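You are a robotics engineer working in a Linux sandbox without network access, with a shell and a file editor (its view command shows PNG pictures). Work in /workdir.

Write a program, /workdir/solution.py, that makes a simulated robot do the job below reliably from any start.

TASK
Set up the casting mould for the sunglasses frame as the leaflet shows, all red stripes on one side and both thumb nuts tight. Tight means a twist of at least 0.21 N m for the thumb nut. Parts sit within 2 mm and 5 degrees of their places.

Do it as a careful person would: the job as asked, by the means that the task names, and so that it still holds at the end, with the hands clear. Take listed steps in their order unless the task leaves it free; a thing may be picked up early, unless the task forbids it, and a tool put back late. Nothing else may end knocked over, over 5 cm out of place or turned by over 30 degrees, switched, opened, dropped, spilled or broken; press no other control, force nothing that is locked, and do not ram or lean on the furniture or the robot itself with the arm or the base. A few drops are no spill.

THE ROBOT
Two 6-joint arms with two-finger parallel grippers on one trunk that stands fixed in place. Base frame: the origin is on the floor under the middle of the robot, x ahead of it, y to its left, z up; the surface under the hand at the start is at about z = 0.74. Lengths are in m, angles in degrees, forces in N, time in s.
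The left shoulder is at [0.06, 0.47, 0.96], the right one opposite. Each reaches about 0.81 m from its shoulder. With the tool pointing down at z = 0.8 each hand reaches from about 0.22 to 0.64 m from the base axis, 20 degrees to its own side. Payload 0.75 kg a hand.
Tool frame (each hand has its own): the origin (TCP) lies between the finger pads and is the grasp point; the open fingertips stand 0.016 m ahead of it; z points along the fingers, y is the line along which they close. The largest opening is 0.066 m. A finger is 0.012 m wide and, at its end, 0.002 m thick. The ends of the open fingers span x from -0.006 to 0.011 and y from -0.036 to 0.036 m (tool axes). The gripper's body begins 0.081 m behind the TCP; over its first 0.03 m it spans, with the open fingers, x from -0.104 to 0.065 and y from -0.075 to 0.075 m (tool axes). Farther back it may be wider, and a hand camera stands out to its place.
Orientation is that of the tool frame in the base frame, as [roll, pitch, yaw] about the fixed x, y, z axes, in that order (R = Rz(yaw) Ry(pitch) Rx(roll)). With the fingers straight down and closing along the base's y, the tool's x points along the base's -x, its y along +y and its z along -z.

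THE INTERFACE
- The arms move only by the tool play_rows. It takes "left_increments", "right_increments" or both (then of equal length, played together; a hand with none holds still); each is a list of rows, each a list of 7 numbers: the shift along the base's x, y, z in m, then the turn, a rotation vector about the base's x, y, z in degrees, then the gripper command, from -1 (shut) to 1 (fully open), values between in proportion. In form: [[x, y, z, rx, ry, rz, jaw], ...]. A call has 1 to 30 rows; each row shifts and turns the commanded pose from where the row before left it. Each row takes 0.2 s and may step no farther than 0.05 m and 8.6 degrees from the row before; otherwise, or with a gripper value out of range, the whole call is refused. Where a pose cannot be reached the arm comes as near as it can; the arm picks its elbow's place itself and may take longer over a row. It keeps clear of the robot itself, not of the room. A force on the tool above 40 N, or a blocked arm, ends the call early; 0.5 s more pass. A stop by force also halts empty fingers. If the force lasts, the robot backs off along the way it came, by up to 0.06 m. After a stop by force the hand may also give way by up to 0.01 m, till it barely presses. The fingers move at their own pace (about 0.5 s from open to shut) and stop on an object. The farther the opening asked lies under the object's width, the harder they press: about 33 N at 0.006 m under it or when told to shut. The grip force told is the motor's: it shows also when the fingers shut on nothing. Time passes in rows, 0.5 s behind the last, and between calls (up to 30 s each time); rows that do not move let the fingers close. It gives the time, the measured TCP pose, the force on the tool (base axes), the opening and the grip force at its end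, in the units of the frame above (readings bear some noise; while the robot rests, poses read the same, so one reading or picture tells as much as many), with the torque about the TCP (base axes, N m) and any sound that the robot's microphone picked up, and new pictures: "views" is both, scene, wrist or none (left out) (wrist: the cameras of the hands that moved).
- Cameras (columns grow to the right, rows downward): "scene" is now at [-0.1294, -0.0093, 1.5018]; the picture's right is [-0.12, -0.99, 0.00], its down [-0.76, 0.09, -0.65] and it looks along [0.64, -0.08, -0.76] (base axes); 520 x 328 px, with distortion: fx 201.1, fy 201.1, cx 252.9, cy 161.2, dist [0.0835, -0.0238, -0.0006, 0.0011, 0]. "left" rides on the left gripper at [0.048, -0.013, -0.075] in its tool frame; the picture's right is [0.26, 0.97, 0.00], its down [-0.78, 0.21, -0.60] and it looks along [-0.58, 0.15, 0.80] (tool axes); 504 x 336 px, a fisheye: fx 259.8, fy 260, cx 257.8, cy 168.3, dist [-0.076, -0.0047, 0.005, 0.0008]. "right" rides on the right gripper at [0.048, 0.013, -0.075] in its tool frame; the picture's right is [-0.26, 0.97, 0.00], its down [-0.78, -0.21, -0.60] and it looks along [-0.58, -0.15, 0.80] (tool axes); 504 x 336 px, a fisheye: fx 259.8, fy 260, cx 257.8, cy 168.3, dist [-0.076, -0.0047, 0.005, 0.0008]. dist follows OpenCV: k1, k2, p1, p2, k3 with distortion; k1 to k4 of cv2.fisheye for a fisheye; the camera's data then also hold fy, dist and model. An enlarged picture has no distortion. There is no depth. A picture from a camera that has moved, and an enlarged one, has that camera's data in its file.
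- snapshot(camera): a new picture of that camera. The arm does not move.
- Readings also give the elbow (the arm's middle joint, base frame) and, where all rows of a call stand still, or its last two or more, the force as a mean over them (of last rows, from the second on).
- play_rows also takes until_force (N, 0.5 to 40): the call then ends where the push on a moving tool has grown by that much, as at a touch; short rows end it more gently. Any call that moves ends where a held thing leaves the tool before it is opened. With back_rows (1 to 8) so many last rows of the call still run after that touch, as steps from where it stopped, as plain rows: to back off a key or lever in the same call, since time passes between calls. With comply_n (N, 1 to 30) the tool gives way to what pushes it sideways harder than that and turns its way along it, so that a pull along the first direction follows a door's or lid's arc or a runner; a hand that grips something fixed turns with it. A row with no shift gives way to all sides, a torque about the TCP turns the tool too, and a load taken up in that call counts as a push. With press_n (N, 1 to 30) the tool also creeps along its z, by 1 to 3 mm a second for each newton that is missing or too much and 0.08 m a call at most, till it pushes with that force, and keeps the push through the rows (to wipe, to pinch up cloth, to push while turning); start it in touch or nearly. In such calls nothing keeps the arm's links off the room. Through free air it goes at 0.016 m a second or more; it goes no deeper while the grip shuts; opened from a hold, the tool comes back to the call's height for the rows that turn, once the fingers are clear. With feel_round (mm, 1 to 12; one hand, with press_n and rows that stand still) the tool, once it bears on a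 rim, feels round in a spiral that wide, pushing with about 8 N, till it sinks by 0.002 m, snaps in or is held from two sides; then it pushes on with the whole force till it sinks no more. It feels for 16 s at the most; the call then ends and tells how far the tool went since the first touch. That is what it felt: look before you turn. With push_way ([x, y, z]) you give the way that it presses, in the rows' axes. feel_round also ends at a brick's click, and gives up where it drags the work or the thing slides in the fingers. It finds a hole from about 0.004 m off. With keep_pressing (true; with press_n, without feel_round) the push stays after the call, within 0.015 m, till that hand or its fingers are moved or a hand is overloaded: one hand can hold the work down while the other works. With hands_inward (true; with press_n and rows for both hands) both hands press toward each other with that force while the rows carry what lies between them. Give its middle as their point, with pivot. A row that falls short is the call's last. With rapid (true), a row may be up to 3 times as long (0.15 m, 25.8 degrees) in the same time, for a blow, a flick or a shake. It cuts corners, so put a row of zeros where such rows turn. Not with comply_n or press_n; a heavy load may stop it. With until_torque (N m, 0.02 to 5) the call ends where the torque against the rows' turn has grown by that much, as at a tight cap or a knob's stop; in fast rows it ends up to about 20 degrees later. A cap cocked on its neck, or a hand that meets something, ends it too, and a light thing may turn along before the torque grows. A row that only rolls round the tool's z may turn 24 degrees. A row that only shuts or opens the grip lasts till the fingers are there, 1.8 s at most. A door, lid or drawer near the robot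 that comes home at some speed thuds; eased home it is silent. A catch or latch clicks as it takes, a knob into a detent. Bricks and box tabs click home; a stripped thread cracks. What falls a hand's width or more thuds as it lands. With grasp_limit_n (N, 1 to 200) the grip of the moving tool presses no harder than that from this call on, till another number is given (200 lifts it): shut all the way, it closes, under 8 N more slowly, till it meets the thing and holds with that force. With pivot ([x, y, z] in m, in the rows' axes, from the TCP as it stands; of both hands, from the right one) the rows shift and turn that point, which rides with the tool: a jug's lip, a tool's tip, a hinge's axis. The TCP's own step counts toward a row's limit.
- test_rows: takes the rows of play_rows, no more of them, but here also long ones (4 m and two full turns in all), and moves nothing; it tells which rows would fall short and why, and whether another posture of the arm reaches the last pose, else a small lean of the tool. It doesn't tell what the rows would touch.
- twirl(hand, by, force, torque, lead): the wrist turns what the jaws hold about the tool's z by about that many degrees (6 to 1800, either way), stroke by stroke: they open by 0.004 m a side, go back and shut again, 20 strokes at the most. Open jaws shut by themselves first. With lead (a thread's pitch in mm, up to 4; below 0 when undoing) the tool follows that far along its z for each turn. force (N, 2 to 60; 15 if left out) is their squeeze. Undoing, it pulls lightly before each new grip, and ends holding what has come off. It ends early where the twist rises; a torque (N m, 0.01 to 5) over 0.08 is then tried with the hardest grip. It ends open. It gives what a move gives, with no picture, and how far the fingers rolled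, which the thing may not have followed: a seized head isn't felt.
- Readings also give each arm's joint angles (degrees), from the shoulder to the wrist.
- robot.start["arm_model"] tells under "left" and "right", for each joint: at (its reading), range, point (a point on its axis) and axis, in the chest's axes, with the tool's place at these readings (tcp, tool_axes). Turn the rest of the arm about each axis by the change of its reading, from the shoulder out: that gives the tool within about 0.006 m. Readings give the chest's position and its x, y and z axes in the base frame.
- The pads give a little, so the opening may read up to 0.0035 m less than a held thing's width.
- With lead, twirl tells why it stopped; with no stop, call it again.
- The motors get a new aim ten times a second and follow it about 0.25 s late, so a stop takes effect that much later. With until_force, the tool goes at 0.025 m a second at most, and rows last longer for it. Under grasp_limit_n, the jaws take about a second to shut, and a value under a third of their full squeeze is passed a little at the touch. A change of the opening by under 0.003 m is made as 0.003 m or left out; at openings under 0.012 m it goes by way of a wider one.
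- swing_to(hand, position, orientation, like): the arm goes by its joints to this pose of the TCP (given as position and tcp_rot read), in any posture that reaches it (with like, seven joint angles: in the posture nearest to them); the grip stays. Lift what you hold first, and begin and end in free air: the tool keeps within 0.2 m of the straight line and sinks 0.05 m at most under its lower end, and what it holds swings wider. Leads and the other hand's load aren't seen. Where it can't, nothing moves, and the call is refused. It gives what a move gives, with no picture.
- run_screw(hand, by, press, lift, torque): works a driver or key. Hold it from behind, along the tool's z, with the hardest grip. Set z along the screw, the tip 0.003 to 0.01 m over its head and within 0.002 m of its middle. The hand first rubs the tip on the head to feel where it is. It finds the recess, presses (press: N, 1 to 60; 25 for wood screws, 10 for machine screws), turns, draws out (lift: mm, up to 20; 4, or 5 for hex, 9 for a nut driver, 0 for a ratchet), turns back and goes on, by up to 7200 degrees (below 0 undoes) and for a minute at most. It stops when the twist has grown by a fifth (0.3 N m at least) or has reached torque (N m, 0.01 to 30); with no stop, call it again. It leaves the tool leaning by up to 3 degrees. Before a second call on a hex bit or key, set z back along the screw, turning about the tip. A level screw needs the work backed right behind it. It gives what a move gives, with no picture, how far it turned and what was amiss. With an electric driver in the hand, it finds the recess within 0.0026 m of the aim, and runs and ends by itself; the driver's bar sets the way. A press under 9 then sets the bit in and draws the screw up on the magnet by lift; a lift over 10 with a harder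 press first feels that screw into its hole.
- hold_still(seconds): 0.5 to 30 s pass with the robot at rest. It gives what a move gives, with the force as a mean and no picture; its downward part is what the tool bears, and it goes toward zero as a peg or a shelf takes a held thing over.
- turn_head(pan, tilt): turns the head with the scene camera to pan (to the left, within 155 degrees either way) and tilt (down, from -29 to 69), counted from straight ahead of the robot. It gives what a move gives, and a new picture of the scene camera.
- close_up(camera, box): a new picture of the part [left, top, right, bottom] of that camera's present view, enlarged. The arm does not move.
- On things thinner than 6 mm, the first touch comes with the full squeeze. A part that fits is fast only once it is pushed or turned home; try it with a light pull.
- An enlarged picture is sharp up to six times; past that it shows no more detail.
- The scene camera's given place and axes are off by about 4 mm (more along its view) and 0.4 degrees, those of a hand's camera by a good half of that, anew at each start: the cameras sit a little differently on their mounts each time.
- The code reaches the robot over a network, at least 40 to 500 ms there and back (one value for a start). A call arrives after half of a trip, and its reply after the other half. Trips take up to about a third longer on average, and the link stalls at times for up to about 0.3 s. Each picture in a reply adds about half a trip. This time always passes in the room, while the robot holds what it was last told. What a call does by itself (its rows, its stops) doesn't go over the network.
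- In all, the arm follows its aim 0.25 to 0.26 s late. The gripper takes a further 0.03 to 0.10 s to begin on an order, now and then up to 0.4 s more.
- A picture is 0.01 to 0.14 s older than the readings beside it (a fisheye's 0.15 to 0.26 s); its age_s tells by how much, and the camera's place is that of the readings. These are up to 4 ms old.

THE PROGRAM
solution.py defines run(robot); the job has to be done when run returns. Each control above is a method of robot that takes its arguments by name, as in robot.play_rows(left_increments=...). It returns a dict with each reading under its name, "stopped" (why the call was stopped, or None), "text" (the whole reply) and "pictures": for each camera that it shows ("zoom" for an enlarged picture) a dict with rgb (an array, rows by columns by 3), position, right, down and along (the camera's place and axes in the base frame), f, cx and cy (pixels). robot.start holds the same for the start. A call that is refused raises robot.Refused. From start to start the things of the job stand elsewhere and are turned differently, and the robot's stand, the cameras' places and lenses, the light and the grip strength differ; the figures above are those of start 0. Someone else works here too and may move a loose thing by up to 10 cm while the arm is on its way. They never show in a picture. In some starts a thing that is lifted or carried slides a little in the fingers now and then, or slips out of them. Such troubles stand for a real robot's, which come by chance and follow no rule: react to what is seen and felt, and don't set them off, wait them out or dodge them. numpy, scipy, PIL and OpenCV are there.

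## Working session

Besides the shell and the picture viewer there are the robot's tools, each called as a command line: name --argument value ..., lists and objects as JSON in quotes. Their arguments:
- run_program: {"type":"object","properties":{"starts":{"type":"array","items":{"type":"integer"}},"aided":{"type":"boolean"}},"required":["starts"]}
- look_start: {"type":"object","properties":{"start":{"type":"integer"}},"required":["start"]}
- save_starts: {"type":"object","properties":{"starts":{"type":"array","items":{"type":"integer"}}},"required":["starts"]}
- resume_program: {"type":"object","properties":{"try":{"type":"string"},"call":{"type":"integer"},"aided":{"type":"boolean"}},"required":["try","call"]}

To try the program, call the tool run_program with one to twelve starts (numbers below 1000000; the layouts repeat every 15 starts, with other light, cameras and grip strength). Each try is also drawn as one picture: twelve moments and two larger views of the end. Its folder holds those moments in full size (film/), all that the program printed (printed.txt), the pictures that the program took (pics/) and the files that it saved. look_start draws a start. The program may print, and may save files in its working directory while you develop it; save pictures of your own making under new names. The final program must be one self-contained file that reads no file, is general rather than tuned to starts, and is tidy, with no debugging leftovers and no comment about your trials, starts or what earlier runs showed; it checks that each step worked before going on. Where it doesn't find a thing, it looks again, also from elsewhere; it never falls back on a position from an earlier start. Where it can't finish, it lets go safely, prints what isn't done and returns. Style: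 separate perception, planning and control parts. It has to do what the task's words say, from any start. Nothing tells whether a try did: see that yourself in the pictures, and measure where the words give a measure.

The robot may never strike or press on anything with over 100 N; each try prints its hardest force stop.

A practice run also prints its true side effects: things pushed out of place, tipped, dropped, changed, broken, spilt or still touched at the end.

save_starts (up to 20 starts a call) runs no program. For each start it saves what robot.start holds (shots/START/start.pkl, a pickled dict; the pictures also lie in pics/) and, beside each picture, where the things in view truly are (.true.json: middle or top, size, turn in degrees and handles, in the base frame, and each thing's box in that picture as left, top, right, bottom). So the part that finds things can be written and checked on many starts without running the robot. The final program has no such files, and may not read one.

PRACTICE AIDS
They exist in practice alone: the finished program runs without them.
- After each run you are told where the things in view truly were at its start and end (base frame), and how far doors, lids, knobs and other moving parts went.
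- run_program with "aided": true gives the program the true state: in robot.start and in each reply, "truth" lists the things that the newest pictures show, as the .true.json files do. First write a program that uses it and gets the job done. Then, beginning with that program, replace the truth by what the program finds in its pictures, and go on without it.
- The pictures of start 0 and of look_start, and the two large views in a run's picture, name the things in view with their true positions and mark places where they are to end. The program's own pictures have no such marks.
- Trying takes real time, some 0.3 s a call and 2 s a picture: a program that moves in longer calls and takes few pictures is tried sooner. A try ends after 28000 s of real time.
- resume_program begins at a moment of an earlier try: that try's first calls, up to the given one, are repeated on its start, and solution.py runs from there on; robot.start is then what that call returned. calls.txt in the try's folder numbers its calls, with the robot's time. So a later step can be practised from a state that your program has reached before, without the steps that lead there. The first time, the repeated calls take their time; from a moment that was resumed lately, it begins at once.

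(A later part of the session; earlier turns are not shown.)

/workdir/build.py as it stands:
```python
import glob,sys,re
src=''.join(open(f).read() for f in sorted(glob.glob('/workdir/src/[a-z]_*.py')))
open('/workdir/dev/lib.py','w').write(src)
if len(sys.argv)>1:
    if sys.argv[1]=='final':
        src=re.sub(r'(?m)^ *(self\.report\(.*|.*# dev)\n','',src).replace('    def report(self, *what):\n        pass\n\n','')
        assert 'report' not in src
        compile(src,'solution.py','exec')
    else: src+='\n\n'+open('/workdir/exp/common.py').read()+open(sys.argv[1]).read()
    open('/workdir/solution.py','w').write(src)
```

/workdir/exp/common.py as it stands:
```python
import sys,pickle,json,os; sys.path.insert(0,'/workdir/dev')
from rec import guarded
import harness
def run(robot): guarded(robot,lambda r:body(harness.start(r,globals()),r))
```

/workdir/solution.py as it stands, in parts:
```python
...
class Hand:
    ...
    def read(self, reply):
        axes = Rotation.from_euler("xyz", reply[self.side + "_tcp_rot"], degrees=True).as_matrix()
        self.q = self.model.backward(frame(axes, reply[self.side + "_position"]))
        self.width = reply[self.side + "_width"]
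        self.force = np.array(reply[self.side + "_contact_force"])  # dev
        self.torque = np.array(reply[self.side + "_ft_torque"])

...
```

```bash
cd /workdir && cat src/h_place.py; cat exp/drop.py; cat exp/a.py
```

```text
# ======================================================================================
# The job
# ======================================================================================

FLAT = mm_and_degrees(2, 2, 0.5, 0.3, 0.3, 1.5)
SMALL_KINDS = [BLUE_CORE, YELLOW_CORE, FUNNEL, NOSE_CORE, NUT, INSERT, WASHER, RISER, CORE_PIN, GUIDE_PIN]


def ring(centre, radius, count):
    return [centre + rot_z(2 * np.pi * k / count) @ [0, radius, 0] for k in range(count)]


class Workplace:
    """The robot, what is known of the room, and the looks and free moves that find it out."""

    def __init__(self, robot):
        self.robot = robot
        self.models = {side: ArmModel(side, robot.start) for side in SIDES}
        self.hands = {side: Hand(robot, self.models[side]) for side in SIDES}
        self.calibration = Calibration(self.models)
        self.cameras = Cameras(robot, self.hands, self.calibration)
        self.chance = np.random.default_rng(1)
        self.table = self.bolster = self.load = None
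        self.boards, self.uprights, self.loose, self.mould, self.tints, self.lost = [], [], [], [], {}, {}

    def report(self, *what):
        pass

    def things(self, *without):
        return [thing for thing in [DECK, *self.boards, *self.uprights, *self.loose, *self.mould] if thing not in without]

    def obstacles(self, *without):
        return [thing.body for thing in self.things(*without)]

    def other(self, hand):
        return self.hands[SIDES[hand.side == SIDES[0]]]

    def other_arm(self, hand):
        other = self.other(hand)
        return arm_bodies(other.model, other.q, other.width)

    def passage(self, hand):
        load = [self.load] if self.load and self.load.hand is hand else []
        return Passage(hand.model, max(hand.jaw, hand.width), [(each.thing.solid, each.held) for each in load],
                       self.obstacles(*(each.thing for each in load)) + self.other_arm(hand))

    def travel(self, hand, pose, rest=0):
        passage = self.passage(hand)
        up, down = passage.rise(hand.pose), passage.rise(pose)
        if up:
            hand.glide(raised(hand.pose, up))
        hand.sweep(*passage.route(hand.q, hand.model.joints_for(raised(pose, down))), rest=0 if down else rest)
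        if down:
            hand.glide(pose, rest=rest)

    def park(self, hand):
        pose = frame(tool_axes(0, 0, 0), (0.25, 0.42 if hand.side == "left" else -0.46, 1.05))
        if np.abs(hand.error(pose, PINCH)).max() > 0.05:
            self.travel(hand, pose)

    def find_furniture(self):
        """Finds the bolster, the boards, the plates, the wall and the leaflet with the head's camera."""
        for tilt in (44, 36, 52):
            self.robot.turn_head(pan=0, tilt=tilt)
            self.table = TableMap(self.cameras.wide("scene"))
            bolsters = self.table.rectangles("grey", 14 * MM, (0.248, 0.09))
            boards = self.table.rectangles("wood", 12 * MM, (0.25, 0.25), 2)
            if bolsters and len(boards) == 2:
                break
        else:
            raise Trouble("the bolster plate and the two boards are not to be seen")
        self.bolster = Thing(bolster_shape(), bolsters[0], colours=["pale"])
        self.mould, self.loose, self.calibration.sightings = [self.bolster], [], []
        self.boards = [Thing(board_shape(), pose) for pose in sorted(boards, key=lambda pose: pose[1, 3])]
        self.uprights = self.table.uprights(self.bolster.pose, self.boards + self.mould)
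        for kind in (CAVITY, COVER, BAR):
            for pose in self.table.rectangles(kind.colour, BLOCKS + kind.height, np.ptp(kind.solid.corners, axis=0)[:2]):
                self.loose.append(Thing(kind.solid, raised(pose, BLOCKS), kind))
        pictures = []
        for thing in self.loose + self.mould + self.boards:
            pictures.append(self.cameras.close("scene", apply(thing.pose, thing.solid.corners)))
            lay_flat(pictures[-1:], thing, self.obstacles(thing), self.table.tint)
        return pictures[-3:]

    def look_round(self, hand, targets, distance=0.19):
        """Shows each target to the hand's camera from a side of its own."""
        for target in targets:
            obstacles = self.obstacles() + self.other_arm(hand)
            pose = viewpoint(hand.model, target, distance + self.chance.uniform(0, 0.05), obstacles, self.chance)
            if pose is not None:
                self.travel(hand, pose, rest=4)
                yield target

    def survey(self):
        """Finds the furniture, the errors of arms and cameras, and the parts."""
        for side in SIDES[::-1]:
            self.park(self.hands[side])
        wide = self.find_furniture()
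        fixed, close = self.mould + self.boards, []
        for picture in wide:
            self.calibration.sight(picture, fixed, self.loose, 0.2 * DEG)
        middle, right, left = (thing.pose[:3, 3] + 15 * MM * UP for thing in fixed)
        tours = {"left": [left + (0, -0.08, 0), left, left + (0.03, -0.06, 0), left + (-0.04, -0.1, 0)]
                 + [middle + (0, y, 0) for y in (0.1, 0.06, 0.02, 0.08)],
                 "right": [middle + (0, y, 0) for y in (-0.12, -0.04, 0.02, -0.08)]
                 + ring(right, 0.15, 11) + ring(right, 0.05, 2)}
        for side, tour in tours.items():
            hand, mounts = self.hands[side], []
            for target in self.look_round(hand, tour):
                wide.append(self.cameras.wide(side))
                mounts.append(self.calibration.find_mount(wide[-1], hand.width))
                hand.model.seen_mount = frame(hand.model.given_mount[:3, :3], np.median(mounts, axis=0))
                self.calibration.sight(wide[-1], fixed, self.loose, (2.5 if len(mounts) < 4 else 1) * DEG)
                self.calibration.solve()
                if side == "right":
                    close.append(self.cameras.close(side, target, border=140))
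            self.tints[side] = table_tint([picture for picture in wide if picture.camera == side], self.table)
            self.park(hand)
        self.calibration.sightings = []
        for picture in wide:
            self.calibration.sight(picture, fixed, self.loose, 0.2 * DEG)
        self.calibration.solve()
        for plate in self.loose:
            views = [picture for picture in wide if picture.camera == "left"][:4]
            match = fit(views, [plate.body], plate.pose, FLAT * [5, 5, 1, 1, 1, 1], self.obstacles(plate))
            plate.pose = match.motion @ plate.pose
        close = [self.cameras.picture(picture.camera, picture.data, OPEN) for picture in close]
        pegs = [(peg_shape(), self.boards[0].pose @ frame(rot_z(k * np.pi / 2))) for k in range(4)]
        self.boards.append(Thing(*max(pegs, key=lambda body: align(close, [body], body[1], FLAT / 3, (4, 2)).support)))
        self.pick_out(SMALL_KINDS, close + self.overviews(right), right)

    def overviews(self, centre):
        """Enlarged pictures of the table round a place, from the head."""
        self.tints["scene"] = self.table.tint
        return [self.cameras.close("scene", centre + [[0, 0, 0], [x, y, 0], [x, 0, 0], [0, y, 0]], 2)
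                for x in (-0.2, 0.2) for y in (-0.2, 0.2)]

    def missing(self, kind):
        return sum(step[0] is kind for step in LEAFLET) - sum(thing.kind is kind for thing in self.loose + self.mould)

    def pick_out(self, kinds, pictures, centre):
        for kind in kinds:
            if self.missing(kind):
                volume = Volume(pictures, self.tints, centre[:2] - 0.2, centre[:2] + 0.2, kind.colour, self.things())
                self.loose += pick_out(kind, self.missing(kind), volume, pictures, self.things(), self.chance)

    def search(self, kind):
        """Looks for a small part, first where it was last seen, if anywhere, and then all over the table."""
        x, y = self.bolster.pose[:2, 3]
        last_seen = [self.lost[kind].middle] if kind in self.lost else []
        for place in last_seen + [(x + dx, y + dy) for dy in (0, -0.28, -0.45, 0.28) for dx in (-0.12, 0.08)]:
            if self.missing(kind):
                centre = np.r_[place[:2], TABLE + 15 * MM]
                hand = self.hands["left" if centre[1] > 0.03 else "right"]
                self.park(self.other(hand))
                hand.jaw = OPEN
                pictures = [self.cameras.close(hand.side, target, border=140)
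                            for target in self.look_round(hand, [centre] + ring(centre, 0.07, 6))]
                self.pick_out([kind] + [other for other in SMALL_KINDS if other is not kind], pictures, centre)

    def search_plate(self, kind):
        """Looks for a plate from the head, and then from several sides with the nearer hand.

        From the head the bolster looks like the cavity plate, so it is looked at last.
        """
        for hand in self.hands.values():
            self.park(hand)
        table = TableMap(self.cameras.wide("scene"))
        patches = table.rectangles(kind.colour, BOARD + kind.height, np.ptp(kind.solid.corners, axis=0)[:2], 3)
        for pose in sorted(patches, key=lambda pose: kind is CAVITY and np.linalg.norm((pose - self.bolster.pose)[:, 3]) < 0.06):
            if self.missing(kind):
                plate = Thing(kind.solid, raised(pose, BOARD), kind)
                pictures = [self.cameras.close("scene", apply(plate.pose, kind.solid.corners), 12)]
                lay_flat(pictures, plate, self.obstacles(), table.tint)
                hand = self.hands["left" if plate.middle[1] > -0.04 else "right"]
                pictures += [self.cameras.wide(hand.side) for _ in self.look_round(hand, ring(plate.middle, 0.04, 3))]
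                match = fit(pictures[::-1], [plate.body], plate.pose, np.repeat([7 * MM, 3 * DEG], 3), self.obstacles())
                plate.pose, plate.home = match.motion @ plate.pose, self.lost.get(kind, plate).home
                self.loose += [plate] * bool(match.support > 0.55)

    def search_mould(self):
        """Finds the mould again from the head, after it has been pushed or moved."""
        for hand in self.hands.values():
            self.park(hand)
        table, options = TableMap(self.cameras.wide("scene")), []
        for pose in [self.bolster.pose] + table.rectangles("grey", 14 * MM, (0.248, 0.09), 2):
            pose = pose @ frame(rot_z(np.pi * (pose[:3, 0] @ self.bolster.pose[:3, 0] < 0)))
            motion = pose @ inverse(self.bolster.pose)
            picture = self.cameras.close("scene", apply(pose, self.bolster.solid.corners), 12)
            match = fit([picture], [(thing.solid, motion @ thing.pose) for thing in self.mould], pose,
                        mm_and_degrees(10, 10, 0.3, 0.05, 0.05, 4), self.obstacles(*self.mould))
            options.append((match.support, match.motion @ motion))
        self.move_mould(max(options, key=lambda option: option[0])[1], self.bolster.middle)

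    def move_mould(self, motion, point):
        """Notes that the mould has slid on the table as this motion carries the point; gives that slide."""
        slide = flat_frame(*apply(motion, point)[:2], point[2], yaw_of(motion)) @ frame(None, -point)
        for thing in self.mould:
            thing.pose = slide @ thing.pose
        return slide
def body(J,r):
    import json
    cfg=json.load(open('/workdir/exp/drop.json'));done=[]
    sweep=Hand.sweep;kind=globals()[cfg['kind']]
    def sweep_(s,*goals,rest=0):
        if not done and J.load and J.load.thing.kind is kind and J.load.hand is s and sys._getframe(2).f_code.co_name=='insert':
            done.append(r.n);path=np.array([s.q,*goals]);L=np.r_[0,np.cumsum(np.linalg.norm(np.diff([s.model.forward(q)[:3,3] for q in path],axis=0),axis=1))]
            at=cfg['at']*L[-1];q=np.array([np.interp(at,L,path[:,k]) for k in range(6)])
            sweep(s,*path[1:][L[1:]<at],q);r.note('DROP at',J.load.pose[:3,3],'bolster',J.bolster.pose[:3,3]);s.set_jaw(OPEN,rest=4);s.width=0.0
            r.snapshot(camera='scene');r.note('AFTER',*[(t['name'],t['centre'],t.get('yaw'),t.get('tilt')) for t in r.truth or() if abs(t['centre'][1]+.05)<.25])
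            raise Trouble('forced drop')
        return sweep(s,*goals,rest=rest)
    Hand.sweep=sweep_
    adv=Job.advance
    class End(BaseException): pass
    def advance(s,step):
        if done and (r.n>done[0]+cfg['calls'] or LEAFLET.index(step)>cfg['until']): raise End()
        adv(s,step)
    Job.advance=advance
    try: J.assemble()
    except Trouble as t: r.note('FAILED',t)
    except End: r.note('END')
    harness.truth(r,J)
def body(J,r):
    try:
        if not J.bolster: J.prepare()
        J.assemble()
    except Trouble as t: r.note('FAILED',t)
    J.attempt(J.clear_hands,times=3)
    r.note('DONE' if not J.steps_left() else 'NOT DONE %s'%[LEAFLET.index(s) for s in J.steps_left()])
```

```bash
cd /workdir && ls runs/035_start115/state_0298.pk && echo /workdir/runs/035_start115/state_0298.pk > exp/from.txt && python3 build.py exp/drop.py && python3 -c "import ast;ast.parse(open('solution.py').read())" && echo ok
```

```text
runs/035_start115/state_0298.pk
ok
```

resume_program --try "035_start115" --call 298 --aided true

```text
start 115: the program ran to its end; ended at 704 s after 63 calls; force stops 0; side effects: none; picture: runs/038_start115/film.png
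truly, at the start (base frame, m): cavity plate middle [0.362, 0.192, 0.766], turned -69.0 degrees; cover plate middle [0.453, 0.226, 0.765], turned -69.0 degrees; clamp bar middle [0.528, 0.254, 0.763], turned -69.0 degrees; blue lens core middle [0.365, -0.472, 0.763], turned -145.0 degrees; yellow lens core middle [0.39, -0.323, 0.763], turned -173.0 degrees; nose core middle [0.357, -0.375, 0.763], turned -90.0 degrees; hinge insert middle [0.414, -0.273, 0.756], turned -90.0 degrees; guide pin middle [0.472, -0.244, 0.751], turned 59.0 degrees; thick washer middle [0.471, -0.283, 0.761], turned -90.0 degrees; vent riser middle [0.583, -0.329, 0.762], turned 85.0 degrees; hinge insert middle [0.436, -0.509, 0.751], turned -174.0 degrees; guide pin middle [0.363, -0.244, 0.751], turned -15.0 degrees; core pin middle [0.414, -0.478, 0.759], turned -90.0 degrees; thick washer middle [0.471, -0.339, 0.761], turned -90.0 degrees; vent riser middle [0.517, -0.509, 0.762], turned 80.0 degrees; pouring funnel middle [0.596, -0.285, 0.752], turned 152.0 degrees
truly, at the end (base frame, m): cavity plate middle [0.401, -0.094, 0.761], turned -92.0 degrees; cover plate middle [0.453, 0.226, 0.765], turned -69.0 degrees; clamp bar middle [0.528, 0.254, 0.763], turned -69.0 degrees; blue lens core middle [0.403, -0.06, 0.769], turned -91.0 degrees; yellow lens core middle [0.4, -0.128, 0.769], turned -92.0 degrees; nose core middle [0.357, -0.375, 0.763], turned -90.0 degrees; hinge insert middle [0.414, -0.273, 0.756], turned -90.0 degrees; guide pin middle [0.472, -0.244, 0.751], turned 59.0 degrees; core pin middle [0.4, -0.128, 0.76], turned -49.0 degrees; thick washer middle [0.471, -0.283, 0.761], turned -90.0 degrees; vent riser middle [0.583, -0.329, 0.762], turned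 85.0 degrees; guide pin middle [0.363, -0.244, 0.751], turned -15.0 degrees; core pin middle [0.403, -0.058, 0.76], turned 92.0 degrees; thick washer middle [0.471, -0.339, 0.761], turned -90.0 degrees; vent riser middle [0.517, -0.509, 0.762], turned 80.0 degrees; pouring funnel middle [0.596, -0.285, 0.752], turned 152.0 degrees
Setback: forced drop.
```

```bash
cd /workdir && cut -c1-220 runs/038_start115/notes.txt | tail -60
```

```text
[0|590|0|1] /workdir/runs/038_start115
[298|590|0|1] RESUMED /workdir/runs/035_start115/state_0298.pk
[298|590|0|1]   step  4 yellow lens core
[298|590|0|1] STATE 298
[298|590|0|1]   plan yellow lens core right cost 0.60 w38 final True lean 0>0 q [ 45.  39.  85.   1.  56. -40.] end [ 400. -129.  758.]
[301|595|4|1]      fit pinch mm [ 0.25 -0.19 -0.01] deg [ 0.06 -0.31  0.32] sup 0.69 n 928
[303|600|6|1]        nudge z45.3 err [-0.95 -0.61  0.83] [ 0.03  0.08 -0.08] dq [-0.17  1.64  0.24] F [-6. -1.  4.] w43.9
[304|602|7|1]        nudge z34.3 err [ 0.14 -0.45  0.14] [-0.05  0.18 -0.15] dq [ 0.04  1.9  -0.1 ] F [-8. -4.  5.] w43.9
[305|604|7|1]        nudge z28.8 err [0.47 0.09 0.55] [-0.13  0.18 -0.14] dq [ 0.13  0.81 -0.02] F [-4. -2.  4.] w43.9
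[306|605|8|1]        nudge z26.3 err [ 0.69  0.11 -0.14] [-0.23  0.18 -0.13] dq [ 0.05  0.52 -0.03] F [-5. -1.  5.] w43.9
[306|605|8|1]   pinch  [ 0.59  0.38 -0.14] [-0.23  0.18 -0.13]
[310|611|14|2]      fit check_hold mm [-0.18  0.19 -0.25] deg [-0.42 -0.02 -0.11] sup 0.71 n 854
[310|611|15|2]      fit check_hold mm [-0.18  0.19 -0.25] deg [-0.43 -0.02 -0.11] sup 0.71 n 854
[310|611|15|2]      fit check_hold mm [-0.18  0.19 -0.25] deg [-0.41 -0.02 -0.07] sup 0.71 n 854
[310|611|15|2]   carry  4 yellow lens core
[310|611|15|2]   replan yellow lens core right cost 0.60 w38 final True lean 0>0 q [ 45.  39.  85.   1.  56. -40.] end [ 400. -129.  758.]
[311|616|19|2] DROP at [ 0.39 -0.14  0.84] bolster [ 0.4  -0.09  0.74]
[313|618|20|2] AFTER ('cavity plate', [0.401, -0.094, 0.761], -92.0, 0) ('blue lens core', [0.402, -0.06, 0.769], -91.0, 0) ('yellow lens core', [0.387, -0.146, 0.782], -91.0, 9) ('hinge insert', [0.414, -0.273, 0.756], 
[313|618|20|2]   TROUBLE  forced drop
[313|618|20|2]   carry  4 yellow lens core
[329|648|39|6]   plan yellow lens core right cost 0.62 w38 final True lean 9>0 q [ 44.  39.  86.   1.  56. 139.] end [ 400. -129.  758.]
[332|658|44|6]      fit pinch mm [ 0.04 -0.68 -0.17] deg [-0.08  0.26  0.06] sup 0.67 n 954
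[334|662|46|6]        nudge z64.2 err [0.98 0.11 0.58] [ 0.46 -0.48 -0.22] dq [0.02 1.35 0.16] F [-3. -2.  4.] w43.9
[335|665|47|6]        nudge z53.2 err [2.08 0.35 1.97] [ 0.57 -0.57  0.09] dq [-0.06  1.3   0.  ] F [-1. -0.  5.] w43.9
[336|666|47|6]        nudge z53.2 err [ 0.34 -0.27  0.13] [ 0.19 -0.14  0.05] dq [-0.08  0.23 -0.04] F [-1. -2.  4.] w43.9
[337|668|48|6]        nudge z47.7 err [-1.78 -1.11 -0.53] [-0.48  0.21  0.09] dq [-0.02  0.79 -0.05] F [-5. -6.  5.] w43.9
[338|669|48|6]        nudge z47.7 err [-1.3  -0.33 -0.12] [-0.48  0.1  -0.02] dq [ 0.15 -0.02 -0.06] F [-8. -9.  2.] w43.9
[339|670|49|6]        nudge z45.2 err [-0.9  -0.39 -0.12] [-0.48  0.11 -0.02] dq [-0.03  0.37 -0.07] F [-3. -2.  3.] w43.9
[339|670|49|6]   pinch  [-0.41 -0.89 -0.12] [-0.48  0.11 -0.02]
[343|676|56|6]      fit check_hold mm [-0.94  0.21 -0.45] deg [-0.22  0.03  0.08] sup 0.70 n 872
[343|676|56|7]      fit check_hold mm [-0.93  0.21 -0.46] deg [-0.22  0.03  0.08] sup 0.70 n 872
[343|676|56|7]      fit check_hold mm [-0.93  0.21 -0.46] deg [-0.11  0.03 -0.02] sup 0.70 n 872
[343|676|56|7]   carry  4 yellow lens core
[343|676|56|7]   replan yellow lens core right cost 0.60 w38 final True lean 1>1 q [ 44.  39.  86.   1.  56. 140.] end [ 400. -129.  758.]
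[345|682|60|7]        nudge z49.0 err [1.14 0.1  1.01] [ 0.36 -0.54 -0.25] dq [ 0.15  1.41 -0.2 ] F [-2. -1.  3.] w37.0
[347|682|61|7]      fit check_hold mm [-0.   -0.02  0.02] deg [ 0.05  0.01 -0.06] sup 0.70 n 872
[347|682|61|7]      fit check_hold mm [-0.   -0.02  0.02] deg [ 0.05  0.02 -0.06] sup 0.70 n 872
[347|682|62|8]      fit sight_mould mm [ 0.18 -0.84 -0.01] deg [ 0.15 -0.26  0.04] sup 0.70 n 1554
[348|684|64|8]        nudge z42.7 err [-1.26 -0.15 -1.73] [-0.42  0.44 -0.21] dq [-0.21  1.02  0.11] F [-6. -6.  3.] w37.0
[349|686|65|8]        nudge z38.2 err [-1.63 -0.13 -0.83] [-0.52  0.55  0.1 ] dq [-0.    0.41  0.04] F [-5. -4.  3.] w37.0
[350|687|66|8]        nudge z38.2 err [-0.13 -0.31 -1.32] [-0.33  0.34 -0.1 ] dq [-0.01  0.11 -0.1 ] F [-2. -2.  3.] w37.0
[350|687|66|8]   near  [ 0.12 -0.31  2.18] [-0.33  0.34 -0.1 ]
[351|689|67|8]        nudge z30.7 err [-2.16 -0.05 -1.94] [-0.79  0.79  0.21] dq [0.04 0.94 0.04] F [-9. -9.  2.] w37.0
[351|689|67|8]   sink  [-1.51 -1.54 10.06] [-0.79  0.79  0.21]
[352|691|69|8]        nudge z21.7 err [0.08 0.07 0.72] [-0.5   0.57  0.23] dq [-0.01  0.7   0.09] F [-2. -3.  5.] w37.0
[352|691|69|8]   sink  [0.01 0.11 3.77] [-0.5   0.57  0.23]
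[353|692|72|8]        nudge z17.7 err [-0.12 -0.04  0.87] [-0.69  0.69  0.23] dq [ 0.01  0.54 -0.14] F [-6. -4.  6.] w37.0
[353|692|72|8]   sink  [-0.06 -0.11 -0.13] [-0.69  0.69  0.23]
[354|694|75|8]   home  [ 0.47  0.63 -0.13] [-0.69  0.69  0.03]
[355|696|78|8]   centre  [-0.33 -0.33  0.06] [-1.07  1.02  0.01]
[361|704|85|8]      fit sight_mould mm [0.28 0.31 0.37] deg [ 0.5   0.05 -0.1 ] sup 0.73 n 2027
[361|704|85|9]      fit measure mm [ 0.07  0.02 -0.58] deg [ 0.25 -0.62 -0.26] sup 0.65 n 794
[361|704|85|9]   seat yellow lens core side 0.3 high -0.8..-0.2 lean 0.7 sup 0.65 n 794 2
[361|704|85|9] TRUTH blue le [403 -60 769] yellow  [ 400 -128  769] core pi [ 400 -128  760] core pi [403 -58 760]
[361|704|85|9]   step  5 hinge insert
[361|704|85|9] STATE 361
[361|704|85|9] END
[361|704|85|9] TRUTH cavity  [401 -94 761] cover p [453 226 765] clamp b [528 254 763] blue le [403 -60 769] yellow  [ 400 -128  769] nose co [ 357 -375  763] hinge i [ 414 -273  756] guide p [ 472 -244  751] core pi [ 4
[361|704|85|9] end RSS 261
```

```bash
cd /workdir && : > exp/from.txt && cat exp/common.py | head -40 && python3 build.py exp/a.py && python3 -c "import ast;ast.parse(open('solution.py').read())" && echo ok; df -h /workdir | tail -1
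```

```text
import sys,pickle,json,os; sys.path.insert(0,'/workdir/dev')
from rec import guarded
import harness
def run(robot): guarded(robot,lambda r:body(harness.start(r,globals()),r))
ok
/dev/vda        252G   29G   53G  36% /
```

```bash
cd /workdir && grep -n "from.txt" -B3 -A12 dev/harness.py
```

```text
51-        r.mark(goal=goal,point=point,q=s.q,aim=s.model.backward(s.command));return o
52-    Hand.nudge=nudge
53-    if r.start.get('time',0)>0.5:
54:        path=open('/workdir/exp/from.txt').read().strip();r.n=int(path[-7:-3]);J=loader(G,r,path);r.note('RESUMED',path);return J
55-    return Job(r)
56-def truth(r,J,kind=None):
57-    B=[t for t in r.truth or() if 'bolster' in t['name']]
58-    r.note('TRUTH',*['%s %s'%(t['name'][:7],np.round(np.array(t['centre'])*1e3).astype(int)) for t in r.truth or() if kind is None or kind.name.split()[-1] in t['name'] and abs(t['centre'][1]+.07)<.15 or 'bolster' in t['name']])
```

run_program --starts '[113,116,119,130,123,124]'

```text
start 113: the program ran to its end; ended at 2862 s after 1443 calls; force stops 0; side effects: none; picture: runs/039_start113/film.png
truly, at the start (base frame, m): cavity plate middle [0.445, 0.233, 0.766], turned -90.0 degrees; cover plate middle [0.542, 0.234, 0.765], turned -90.0 degrees; clamp bar middle [0.622, 0.234, 0.763], turned -90.0 degrees; blue lens core middle [0.389, -0.394, 0.763], turned 147.0 degrees; yellow lens core middle [0.466, -0.364, 0.763], turned 97.0 degrees; nose core middle [0.655, -0.257, 0.747], turned -59.0 degrees; guide pin middle [0.396, -0.456, 0.751], turned 134.0 degrees; core pin middle [0.365, -0.22, 0.754], turned -64.0 degrees; thick washer middle [0.521, -0.233, 0.761], turned -90.0 degrees; vent riser middle [0.634, -0.179, 0.746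], turned -29.0 degrees; hinge insert middle [0.409, -0.193, 0.751], turned -97.0 degrees; guide pin middle [0.428, -0.458, 0.751], turned -151.0 degrees; thick washer middle [0.521, -0.289, 0.761], turned -90.0 degrees; vent riser middle [0.633, -0.33, 0.762], turned 65.0 degrees; pouring funnel middle [0.501, -0.48, 0.752], turned -113.0 degrees; thumb nut middle [0.609, -0.42, 0.759], turned -31.0 degrees
truly, at the end (base frame, m): cavity plate middle [0.397, -0.043, 0.761], turned -90.0 degrees; cover plate middle [0.397, -0.043, 0.774], turned -90.0 degrees; clamp bar middle [0.397, -0.043, 0.784], turned -90.0 degrees; blue lens core middle [0.397, -0.009, 0.769], turned -90.0 degrees; yellow lens core middle [0.397, -0.077, 0.769], turned -90.0 degrees; nose core middle [0.388, -0.043, 0.769], turned 90.0 degrees; hinge insert middle [0.408, 0.025, 0.769], turned 90.0 degrees; thick washer middle [0.397, -0.14, 0.79], turned 8.0 degrees; vent riser middle [0.38, -0.111, 0.795], turned -123.0 degrees; thick washer middle [0.398, 0.054, 0.79], turned 99.0 degrees; vent riser middle [0.38, 0.026, 0.795], turned 111.0 degrees; pouring funnel middle [0.415, -0.043, 0.795], turned -36.0 degrees; thumb nut middle [0.397, -0.14, 0.8], turned -93.0 degrees; thumb nut middle [0.398, 0.054, 0.8], turned -18.0 degrees; right mould parts board middle [0.498, -0.327, 0.751], turned -90.0 degrees; left mould parts board middle [0.53, 0.234, 0.749], turned -90.0 degrees
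Setback: the core pin does not go into its place.
Setback: the hinge insert does not sit right.
Setback: the nose core lies where no hand can take it.

start 116: the program ran to its end; ended at 1711 s after 941 calls; force stops 0; side effects: none; picture: runs/039_start116/film.png
truly, at the start (base frame, m): cavity plate middle [0.482, 0.224, 0.766], turned -106.0 degrees; cover plate middle [0.575, 0.197, 0.765], turned -106.0 degrees; clamp bar middle [0.651, 0.174, 0.763], turned -106.0 degrees; blue lens core middle [0.496, -0.403, 0.763], turned 49.0 degrees; yellow lens core middle [0.457, -0.301, 0.763], turned -90.0 degrees; nose core middle [0.467, -0.521, 0.75], turned -5.0 degrees; hinge insert middle [0.417, -0.262, 0.751], turned 81.0 degrees; guide pin middle [0.514, -0.355, 0.756], turned -90.0 degrees; core pin middle [0.416, -0.303, 0.754], turned 45.0 degrees; thick washer middle [0.571, -0.283, 0.761], turned -90.0 degrees; vent riser middle [0.48, -0.226, 0.746], turned 3.0 degrees; guide pin middle [0.421, -0.386, 0.751], turned -88.0 degrees; core pin middle [0.416, -0.426, 0.754], turned -120.0 degrees; thick washer middle [0.571, -0.339, 0.761], turned -90.0 degrees; vent riser middle [0.637, -0.453, 0.767], turned -90.0 degrees; pouring funnel middle [0.683, -0.384, 0.762], turned 135.0 degrees
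truly, at the end (base frame, m): cavity plate middle [0.431, -0.093, 0.761], turned -92.0 degrees; cover plate middle [0.431, -0.092, 0.774], turned -92.0 degrees; clamp bar middle [0.651, 0.174, 0.763], turned -106.0 degrees; blue lens core middle [0.432, -0.058, 0.769], turned -92.0 degrees; yellow lens core middle [0.43, -0.127, 0.769], turned -92.0 degrees; nose core middle [0.422, -0.092, 0.769], turned 88.0 degrees; hinge insert middle [0.444, -0.025, 0.769], turned -92.0 degrees; guide pin middle [0.453, -0.011, 0.769], turned 167.0 degrees; core pin middle [0.432, -0.058, 0.76], turned -28.0 degrees; thick washer middle [0.572, -0.283, 0.761], turned -90.0 degrees; vent riser middle [0.616, -0.578, 0.746], turned 130.0 degrees; hinge insert middle [0.44, -0.161, 0.77], turned -92.0 degrees; guide pin middle [0.408, -0.174, 0.769], turned -103.0 degrees; core pin middle [0.43, -0.128, 0.76], turned -69.0 degrees; vent riser middle [0.638, -0.453, 0.767], turned -90.0 degrees; pouring funnel middle [0.683, -0.384, 0.762], turned 135.0 degrees
Setback: the hinge insert does not sit right.
Setback: the guide pin does not go into its place.
Setback: the hinge insert does not sit right.
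Setback: the clamp bar is not where it was.
Setback: the clamp bar lies where no hand can take it.
Setback: the clamp bar lies where no hand can take it.
Setback: the clamp bar lies where no hand can take it.
Setback: the clamp bar lies where no hand can take it.
Setback: the clamp bar lies where no hand can take it.
Setback: the clamp bar lies where no hand can take it.
Setback: the clamp bar lies where no hand can take it.
Setback: the clamp bar lies where no hand can take it.
Setback: the clamp bar lies where no hand can take it.
Setback: the clamp bar lies where no hand can take it.
Setback: the clamp bar lies where no hand can take it.
Setback: the clamp bar lies where no hand can take it.

start 119: the program ran to its end; ended at 3188 s after 1533 calls; force stops 0; side effects: none; picture: runs/039_start119/film.png
truly, at the start (base frame, m): cavity plate middle [0.387, 0.249, 0.766], turned -79.0 degrees; cover plate middle [0.482, 0.268, 0.765], turned -79.0 degrees; clamp bar middle [0.561, 0.284, 0.763], turned -79.0 degrees; blue lens core middle [0.37, -0.447, 0.763], turned 74.0 degrees; yellow lens core middle [0.357, -0.251, 0.763], turned -90.0 degrees; nose core middle [0.468, -0.338, 0.763], turned 155.0 degrees; hinge insert middle [0.329, -0.19, 0.751], turned -64.0 degrees; guide pin middle [0.275, -0.069, 0.751], turned 1.0 degrees; core pin middle [0.414, -0.387, 0.759], turned -90.0 degrees; thick washer middle [0.471, -0.233, 0.761], turned -90.0 degrees; vent riser middle [0.537, -0.247, 0.767], turned -90.0 degrees; hinge insert middle [0.438, -0.19, 0.751], turned -104.0 degrees; core pin middle [0.425, -0.459, 0.754], turned 49.0 degrees; thick washer middle [0.471, -0.289, 0.761], turned -90.0 degrees; vent riser middle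 [0.458, -0.473, 0.746], turned 1.0 degrees; pouring funnel middle [0.581, -0.265, 0.762], turned 175.0 degrees
truly, at the end (base frame, m): cavity plate middle [0.39, -0.037, 0.761], turned -87.0 degrees; cover plate middle [0.39, -0.037, 0.774], turned -88.0 degrees; clamp bar middle [0.39, -0.037, 0.784], turned -87.0 degrees; blue lens core middle [0.389, -0.003, 0.769], turned -87.0 degrees; yellow lens core middle [0.392, -0.071, 0.769], turned -87.0 degrees; nose core middle [0.381, -0.037, 0.769], turned -87.0 degrees; thick washer middle [0.386, 0.06, 0.79], turned 105.0 degrees; vent riser middle [0.371, 0.03, 0.795], turned -159.0 degrees; thick washer middle [0.394, -0.134, 0.79], turned -8.0 degrees; vent riser middle [0.376, -0.106, 0.795], turned 98.0 degrees; pouring funnel middle [0.409, -0.036, 0.795], turned -166.0 degrees; thumb nut middle [0.386, 0.059, 0.8], turned -140.0 degrees; thumb nut middle [0.394, -0.134, 0.8], turned -156.0 degrees; right mould parts board middle [0.449, -0.325, 0.751], turned -90.0 degrees; left mould parts board middle [0.471, 0.266, 0.749], turned -79.0 degrees
Setback: the guide pin does not go into its place.
Setback: the guide pin does not go into its place.
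Setback: the hinge insert does not sit right.
Setback: the hinge insert does not sit right.
Setback: the clamp bar does not go into its place.
Setback: the funnel could not be reached.

start 130: the program ran to its end; ended at 2909 s after 1276 calls; force stops 0; side effects: none; picture: runs/039_start130/film.png
truly, at the start (base frame, m): cavity plate middle [0.362, 0.192, 0.766], turned -69.0 degrees; cover plate middle [0.453, 0.226, 0.765], turned -69.0 degrees; clamp bar middle [0.528, 0.254, 0.763], turned -69.0 degrees; blue lens core middle [0.365, -0.472, 0.763], turned -145.0 degrees; yellow lens core middle [0.39, -0.323, 0.763], turned -173.0 degrees; nose core middle [0.357, -0.375, 0.763], turned -90.0 degrees; hinge insert middle [0.414, -0.273, 0.756], turned -90.0 degrees; thick washer middle [0.471, -0.283, 0.761], turned -90.0 degrees; vent riser middle [0.583, -0.329, 0.762], turned 85.0 degrees; hinge insert middle [0.436, -0.509, 0.751], turned -174.0 degrees; guide pin middle [0.363, -0.244, 0.751], turned -15.0 degrees; core pin middle [0.414, -0.478, 0.759], turned -90.0 degrees; thick washer middle [0.471, -0.339, 0.761], turned -90.0 degrees; vent riser middle [0.517, -0.509, 0.762], turned 80.0 degrees; pouring funnel middle [0.596, -0.285, 0.752], turned 152.0 degrees; thumb nut middle [0.447, -0.469, 0.759], turned -85.0 degrees
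truly, at the end (base frame, m): cavity plate middle [0.37, -0.099, 0.761], turned -94.0 degrees; cover plate middle [0.371, -0.099, 0.774], turned -94.0 degrees; clamp bar middle [0.371, -0.099, 0.784], turned -94.0 degrees; blue lens core middle [0.373, -0.065, 0.769], turned -94.0 degrees; yellow lens core middle [0.368, -0.133, 0.769], turned -94.0 degrees; nose core middle [0.362, -0.098, 0.769], turned -94.0 degrees; guide pin middle [0.396, -0.019, 0.769], turned -95.0 degrees; thick washer middle [0.378, -0.002, 0.79], turned 95.0 degrees; vent riser middle [0.349, -0.166, 0.795], turned 125.0 degrees; thick washer middle [0.364, -0.196, 0.79], turned 9.0 degrees; vent riser middle [0.358, -0.03, 0.795], turned -135.0 degrees; pouring funnel middle [0.389, -0.1, 0.795], turned 122.0 degrees; thumb nut middle [0.378, -0.002, 0.8], turned 66.0 degrees; thumb nut middle [0.364, -0.196, 0.8], turned -122.0 degrees; right mould parts board middle [0.449, -0.375, 0.751], turned -90.0 degrees; left mould parts board middle [0.442, 0.222, 0.749], turned -69.0 degrees
Setback: the nose core is not where it was.

start 123: the program ran to its end; ended at 3251 s after 1411 calls; force stops 0; side effects: none; picture: runs/039_start123/film.png
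truly, at the start (base frame, m): cavity plate middle [0.506, 0.233, 0.766], turned -91.0 degrees; cover plate middle [0.603, 0.232, 0.765], turned -91.0 degrees; clamp bar middle [0.683, 0.231, 0.763], turned -91.0 degrees; blue lens core middle [0.474, -0.376, 0.763], turned 35.0 degrees; yellow lens core middle [0.462, -0.251, 0.763], turned -90.0 degrees; nose core middle [0.498, -0.409, 0.763], turned -137.0 degrees; core pin middle [0.502, -0.458, 0.754], turned -30.0 degrees; thick washer middle [0.576, -0.233, 0.761], turned -90.0 degrees; vent riser middle [0.696, -0.193, 0.762], turned -26.0 degrees; thick washer middle [0.576, -0.289, 0.761], turned -90.0 degrees; vent riser middle [0.553, -0.457, 0.762], turned -153.0 degrees; pouring funnel middle [0.642, -0.325, 0.767], turned -90.0 degrees; thumb nut middle [0.554, -0.35, 0.759], turned 36.0 degrees; thumb nut middle [0.599, -0.436, 0.759], turned -11.0 degrees; right mould parts board middle [0.554, -0.325, 0.751], turned -90.0 degrees
truly, at the end (base frame, m): cavity plate middle [0.448, -0.046, 0.761], turned -93.0 degrees; cover plate middle [0.448, -0.046, 0.774], turned -93.0 degrees; clamp bar middle [0.448, -0.045, 0.784], turned -92.0 degrees; blue lens core middle [0.449, -0.012, 0.769], turned -93.0 degrees; yellow lens core middle [0.446, -0.08, 0.769], turned -93.0 degrees; nose core middle [0.439, -0.045, 0.769], turned -93.0 degrees; vent riser middle [0.428, -0.113, 0.795], turned -31.0 degrees; hinge insert middle [0.462, 0.022, 0.769], turned 87.0 degrees; thick washer middle [0.443, -0.142, 0.79], turned 81.0 degrees; vent riser middle [0.434, 0.023, 0.795], turned 147.0 degrees; pouring funnel middle [0.466, -0.047, 0.795], turned -121.0 degrees; thumb nut middle [0.444, -0.142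, 0.8], turned 130.0 degrees; thumb nut middle [0.452, 0.052, 0.8], turned -46.0 degrees
Setback: the hinge insert does not sit right.
Setback: the nose core does not go into its place.
Setback: the guide pin does not go into its place.
Setback: the riser does not go into its place.

start 124: the program ran to its end; ended at 3905 s after 1716 calls; force stops 0; side effects: none; picture: runs/039_start124/film.png
truly, at the start (base frame, m): cavity plate middle [0.385, 0.23, 0.766], turned -79.0 degrees; cover plate middle [0.481, 0.248, 0.765], turned -79.0 degrees; clamp bar middle [0.559, 0.262, 0.763], turned -79.0 degrees; blue lens core middle [0.328, -0.384, 0.763], turned -33.0 degrees; yellow lens core middle [0.328, -0.248, 0.763], turned 110.0 degrees; nose core middle [0.427, -0.344, 0.763], turned -124.0 degrees; hinge insert middle [0.478, -0.454, 0.751], turned -88.0 degrees; guide pin middle [0.319, -0.308, 0.751], turned -27.0 degrees; core pin middle [0.409, -0.191, 0.754], turned -17.0 degrees; thick washer middle [0.471, -0.233, 0.761], turned -90.0 degrees; vent riser middle [0.537, -0.247, 0.767], turned -90.0 degrees; hinge insert middle [0.514, -0.19, 0.751], turned -13.0 degrees; core pin middle [0.347, -0.456, 0.754], turned -44.0 degrees; thick washer middle [0.471, -0.289, 0.761], turned -90.0 degrees; vent riser middle [0.597, -0.338, 0.746], turned -90.0 degrees; pouring funnel middle [0.537, -0.325, 0.767], turned -90.0 degrees
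truly, at the end (base frame, m): cavity plate middle [0.386, -0.048, 0.761], turned -90.0 degrees; cover plate middle [0.386, -0.049, 0.774], turned -90.0 degrees; clamp bar middle [0.387, -0.049, 0.784], turned -90.0 degrees; blue lens core middle [0.386, -0.014, 0.769], turned -90.0 degrees; yellow lens core middle [0.386, -0.083, 0.769], turned -90.0 degrees; nose core middle [0.377, -0.049, 0.769], turned -90.0 degrees; guide pin middle [0.406, 0.033, 0.769], turned -158.0 degrees; thick washer middle [0.387, 0.048, 0.79], turned 102.0 degrees; vent riser middle [0.37, 0.02, 0.795], turned 126.0 degrees; hinge insert middle [0.397, 0.02, 0.769], turned 90.0 degrees; thick washer middle [0.386, -0.145, 0.79], turned -134.0 degrees; vent riser middle [0.37, -0.117, 0.795], turned 29.0 degrees; pouring funnel middle [0.404, -0.049, 0.795], turned 160.0 degrees; thumb nut middle [0.387, 0.049, 0.8], turned -176.0 degrees; thumb nut middle [0.387, -0.145, 0.8], turned -117.0 degrees; right mould parts board middle [0.45, -0.325, 0.751], turned -90.0 degrees
Setback: the left arm was stopped: stopped in row 5 (left hand): the held thing left the tool; the commanded pose is now the measured one.
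Setback: the hinge insert does not sit right.
Setback: the nose core does not go into its place.
Setback: the guide pin does not go into its place.
Setback: the guide pin does not go into its place.
Setback: the guide pin is not to be made out in the fingers.
Setback: the guide pin does not go into its place.
Setback: the guide pin does not go into its place.
Setback: the guide pin does not go into its place.
Setback: the guide pin was set down askew.
Setback: the guide pin does not go into its place.
Setback: the guide pin does not go into its place.
Setback: the guide pin does not go into its place.
Setback: the riser does not go into its place.
Setback: the riser does not go into its place.
Setback: the riser does not go into its place.
```

```bash
cd /workdir; grep -n "clamp bar\|TROUBLE\|found" runs/039_start116/notes.txt | cut -c1-330 | head -50
```

```text
2:[83|121|261|79]   found  cavit[484 226 766]1.0 cover[577 199 765]1.0 clamp[ 457 -600  762]1.0 blue [ 494 -401  763]1.0 yello[ 454 -299  763]1.0 funne[ 680 -382  763]1.0 nose [ 465 -519  750]-0.0 thumb[ 646 -255  760]1.0 thumb[ 629 -326  760]1.0 hinge[ 590 -506  751]1.0 hinge[ 413 -260  752]1.0 washe[ 569 -337  762]-1.0 washe[ 
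301:[405|740|811|114]   TROUBLE  the hinge insert does not sit right
499:[608|1114|1194|132]   TROUBLE  the guide pin does not go into its place
571:[674|1228|1317|152]   TROUBLE  the hinge insert does not sit right
705:[797|1442|1577|179]   step  11 clamp bar
707:[797|1442|1577|179]   plan clamp bar right cost 0.67 w18 final True lean 10>10 q [ 49.  52.  58.  -8.  77. 141.] end [428. -91. 780.]
709:[801|1452|1583|179]   TROUBLE  the clamp bar is not where it was
710:[801|1452|1583|179]   step  11 clamp bar
713:[814|1476|1598|181]   TROUBLE  the clamp bar lies where no hand can take it
714:[814|1476|1598|181]   step  11 clamp bar
717:[825|1497|1612|183]   TROUBLE  the clamp bar lies where no hand can take it
718:[825|1497|1612|183]   step  11 clamp bar
721:[836|1513|1623|185]   TROUBLE  the clamp bar lies where no hand can take it
722:[836|1513|1623|185]   step  11 clamp bar
725:[848|1539|1638|187]   TROUBLE  the clamp bar lies where no hand can take it
726:[848|1539|1638|187]   step  11 clamp bar
729:[859|1557|1650|188]   TROUBLE  the clamp bar lies where no hand can take it
730:[859|1557|1650|188]   step  11 clamp bar
733:[871|1579|1664|190]   TROUBLE  the clamp bar lies where no hand can take it
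734:[871|1579|1664|190]   step  11 clamp bar
737:[882|1598|1676|192]   TROUBLE  the clamp bar lies where no hand can take it
738:[882|1598|1676|192]   step  11 clamp bar
741:[893|1619|1689|194]   TROUBLE  the clamp bar lies where no hand can take it
742:[893|1619|1689|194]   step  11 clamp bar
745:[904|1640|1702|195]   TROUBLE  the clamp bar lies where no hand can take it
746:[904|1640|1702|195]   step  11 clamp bar
749:[915|1661|1715|197]   TROUBLE  the clamp bar lies where no hand can take it
750:[915|1661|1715|197]   step  11 clamp bar
753:[926|1682|1728|199]   TROUBLE  the clamp bar lies where no hand can take it
754:[926|1682|1728|199]   step  11 clamp bar
757:[938|1705|1741|201]   TROUBLE  the clamp bar lies where no hand can take it
758:[938|1705|1741|201] FAILED the clamp bar does not get to its place
```

```bash
cd /workdir && cat dev/nl.sh; cat dev/mt.py; cat dev/st.py; ls runs/039_start116 | tr '\n' ' ' | cut -c1-3000
```

```text
#!/bin/bash
# nl.sh run start from to [pattern to drop]
awk -v a=$3 -v b=$4 'match($0,/^\[[0-9]+/){n=substr($0,2,RLENGTH-1)+0} n>=a&&n<=b' /workdir/runs/$(printf %03d $((10#$1)))_start$2/notes.txt | grep -Ev "${5:-nudge|STATE| hold | take [a-z ]+ sup|  seat |  mould }" | sed -E 's/^\[([0-9]+)\|[0-9|]+\] */\1 /; s/ +/ /g; s/\[ /[/g; s/ \]/]/g' | cut -c1-${W:-170}
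import sys,cv2,numpy as np,glob
# mt.py RUN START call:name ... -> v/a.png (first 504 px of each dbg picture, or all with +)
run,st=int(sys.argv[1]),sys.argv[2];ims=[]
for a in sys.argv[3:]:
    s=st
    if '/' in a: s,a=a.split('/')
    c,n=(a.rstrip('+').split(':')+[''])[:2]
    f=sorted(glob.glob('/workdir/runs/%03d_start%s/dbg_%04d_%s*.jpg'%(run,s,int(c),n)))[0];im=cv2.imread(f)
    for k in range(im.shape[1]//504 if a.endswith('+') else 1):
        t=cv2.resize(im[:,504*k:504*k+504],(400,400),interpolation=cv2.INTER_AREA);cv2.putText(t,s+'/'+a,(5,15),0,.5,(0,255,255),1);ims.append(t)
n=min(len(ims),3)
while len(ims)%n: ims.append(ims[0]*0)
cv2.imwrite('/workdir/v/a.png',np.vstack([np.hstack(ims[i:i+n]) for i in range(0,len(ims),n)]))
import sys,glob,numpy as np,types,cv2
sys.path.insert(0,'/workdir/dev')
np.set_printoptions(precision=2,suppress=True,linewidth=200)
G={'__name__':'lib'};exec(compile(open('/workdir/dev/lib.py').read(),'/workdir/dev/lib.py','exec'),G)
import harness
class R:
    class Refused(Exception): pass
def state(run,start,n=None):
    fs=sorted(glob.glob(f'/workdir/runs/{run:03d}_start{start}/state_*.pk'))
    f=fs[-1] if n is None else [x for x in fs if int(x[-7:-3])<=n][-1]
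    return harness.loader(G,R(),f)
globals().update({k:v for k,v in G.items() if not k.startswith('__')})
class Done(BaseException): pass
def replay(run,start,n,until):
    """Job from the state at call n whose robot gives the logged replies up to call `until`"""
    from ed import calls
    L=calls(run,start)
    class Rp(R):
        k=n
        def __getattr__(s,name):
            def f(**kw):
                s.k+=1
                if s.k>until: raise Done()
                c=L[s.k];assert c['name']==name,(s.k,name,c['name']);r=dict(c['r'])
                if r.get('pictures'): r['pictures']={k:{**p,'rgb':cv2.imdecode(p['rgb'],1)} for k,p in r['pictures'].items()}
                return r
            return f
    return harness.loader(G,Rp(),f'/workdir/runs/{run:03d}_start{start}/state_{n:04d}.pk')
calls.txt dbg_0086_pinch.jpg dbg_0098_check_hold.jpg dbg_0102_check_hold.jpg dbg_0113_sight_mould.jpg dbg_0126_sight_mould.jpg dbg_0166_sight_mould.jpg dbg_0172_pinch.jpg dbg_0183_check_hold.jpg dbg_0187_check_hold.jpg dbg_0187_sight_mould.jpg dbg_0206_measure.jpg dbg_0206_sight_mould.jpg dbg_0209_pinch.jpg dbg_0218_check_hold.jpg dbg_0222_check_hold.jpg dbg_0222_sight_mould.jpg dbg_0241_measure.jpg dbg_0241_sight_mould.jpg dbg_0245_measure.jpg dbg_0245_sight_mould.jpg dbg_0250_measure.jpg dbg_0250_sight_mould.jpg dbg_0253_pinch.jpg dbg_0264_check_hold.jpg dbg_0268_check_hold.jpg dbg_0268_sight_mould.jpg dbg_0295_measure.jpg dbg_0295_sight_mould.jpg dbg_0299_pinch.jpg dbg_0308_check_hold.jpg dbg_0312_check_hold.jpg dbg_0312_sight_mould.jpg dbg_0328_measure.jpg dbg_0328_sight_mould.jpg dbg_0331_pinch.jpg dbg_0340_check_hold.jpg dbg_0344_check_hold.jpg dbg_0344_sight_mould.jpg dbg_0363_measure.jpg dbg_0363_sight_mould.jpg dbg_0366_pinch.jpg dbg_0375_check_hold.jpg dbg_0381_check_hold.jpg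 dbg_0381_sight_mould.jpg dbg_0396_measure.jpg dbg_0396_sight_mould.jpg dbg_0399_measure.jpg dbg_0399_sight_mould.jpg dbg_0402_measure.jpg dbg_0402_sight_mould.jpg dbg_0405_measure.jpg dbg_0405_sight_mould.jpg dbg_0411_pinch.jpg dbg_0424_sight_mould.jpg dbg_0435_measure.jpg dbg_0435_sight_mould.jpg dbg_0439_measure.jpg dbg_0439_sight_mould.jpg dbg_0442_measure.jpg dbg_0442_sight_mould.jpg dbg_0445_measure.jpg dbg_0445_sight_mould.jpg dbg_0448_pinch.jpg dbg_0459_check_hold.jpg dbg_0464_check_hold.jpg dbg_0464_sight_mould.jpg dbg_0484_measure.jpg dbg_0484_sight_mould.jpg dbg_0488_measure.jpg dbg_0488_sight_mould.jpg dbg_0491_pinch.jpg dbg_0501_check_hold.jpg dbg_0505_check_hold.jpg dbg_0517_pinch.jpg dbg_0528_check_hold.jpg dbg_0533_check_hold.jpg dbg_0533_sight_mould.jpg dbg_0551_measure.jpg dbg_0551_sight_mould.jpg dbg_0554_pinch.jpg dbg_0563_check_hold.jpg dbg_0568_check_hold.jpg dbg_0568_sight_mould.jpg dbg_0581_measure.jpg dbg_0581_sight_mould.jpg dbg_0585_pinch.jpg dbg_0595_check_hold.jpg dbg_0600_check_hold.jpg dbg_0600_sight_mould.jpg dbg_0616_check_hold.jpg dbg_0616_sight_mould.jpg dbg_0634_measure.jpg dbg_0634_sight_mould.jpg dbg_0638_measure.jpg dbg_0638_sight_mould.jpg dbg_0640_measure.jpg dbg_0640_sight_mould.jpg dbg_0642_measure.jpg dbg_0642_sight_mould.jpg dbg_0644_measure.jpg dbg_0644_sight_mould.jpg dbg_0647_measure.jpg dbg_0647_sight_mould.jpg dbg_0649_measure.jpg dbg_0649_sight_mould.jpg dbg_0652_measure.jpg dbg_0652_sight_mould.jpg dbg_0656_measure.jpg dbg_0656_sight_mould.jpg dbg_0661_measure.jpg dbg_0661_sight_mould.jpg dbg_0663_measure.jpg dbg_0663_sight_mould.jpg dbg_0665_measure.jpg dbg_0665_sight_mould.jpg dbg_0668_measure.jpg dbg_0668_sight_mould.jpg dbg_0671_measure.jpg dbg_0671_sight_mould.jpg dbg_0674_measure.jpg dbg_0674_sight_mould.jpg dbg_0680_pinch.jpg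 dbg_0688_sight_mould.jpg dbg_0699_measure.jpg dbg_0699_sight_mould.jpg dbg_0703_measure.jpg dbg_0703_sight_mould.jpg dbg_0706_measure.jpg dbg_0706_sight_mould.jpg dbg_0709_measure.jpg d
```

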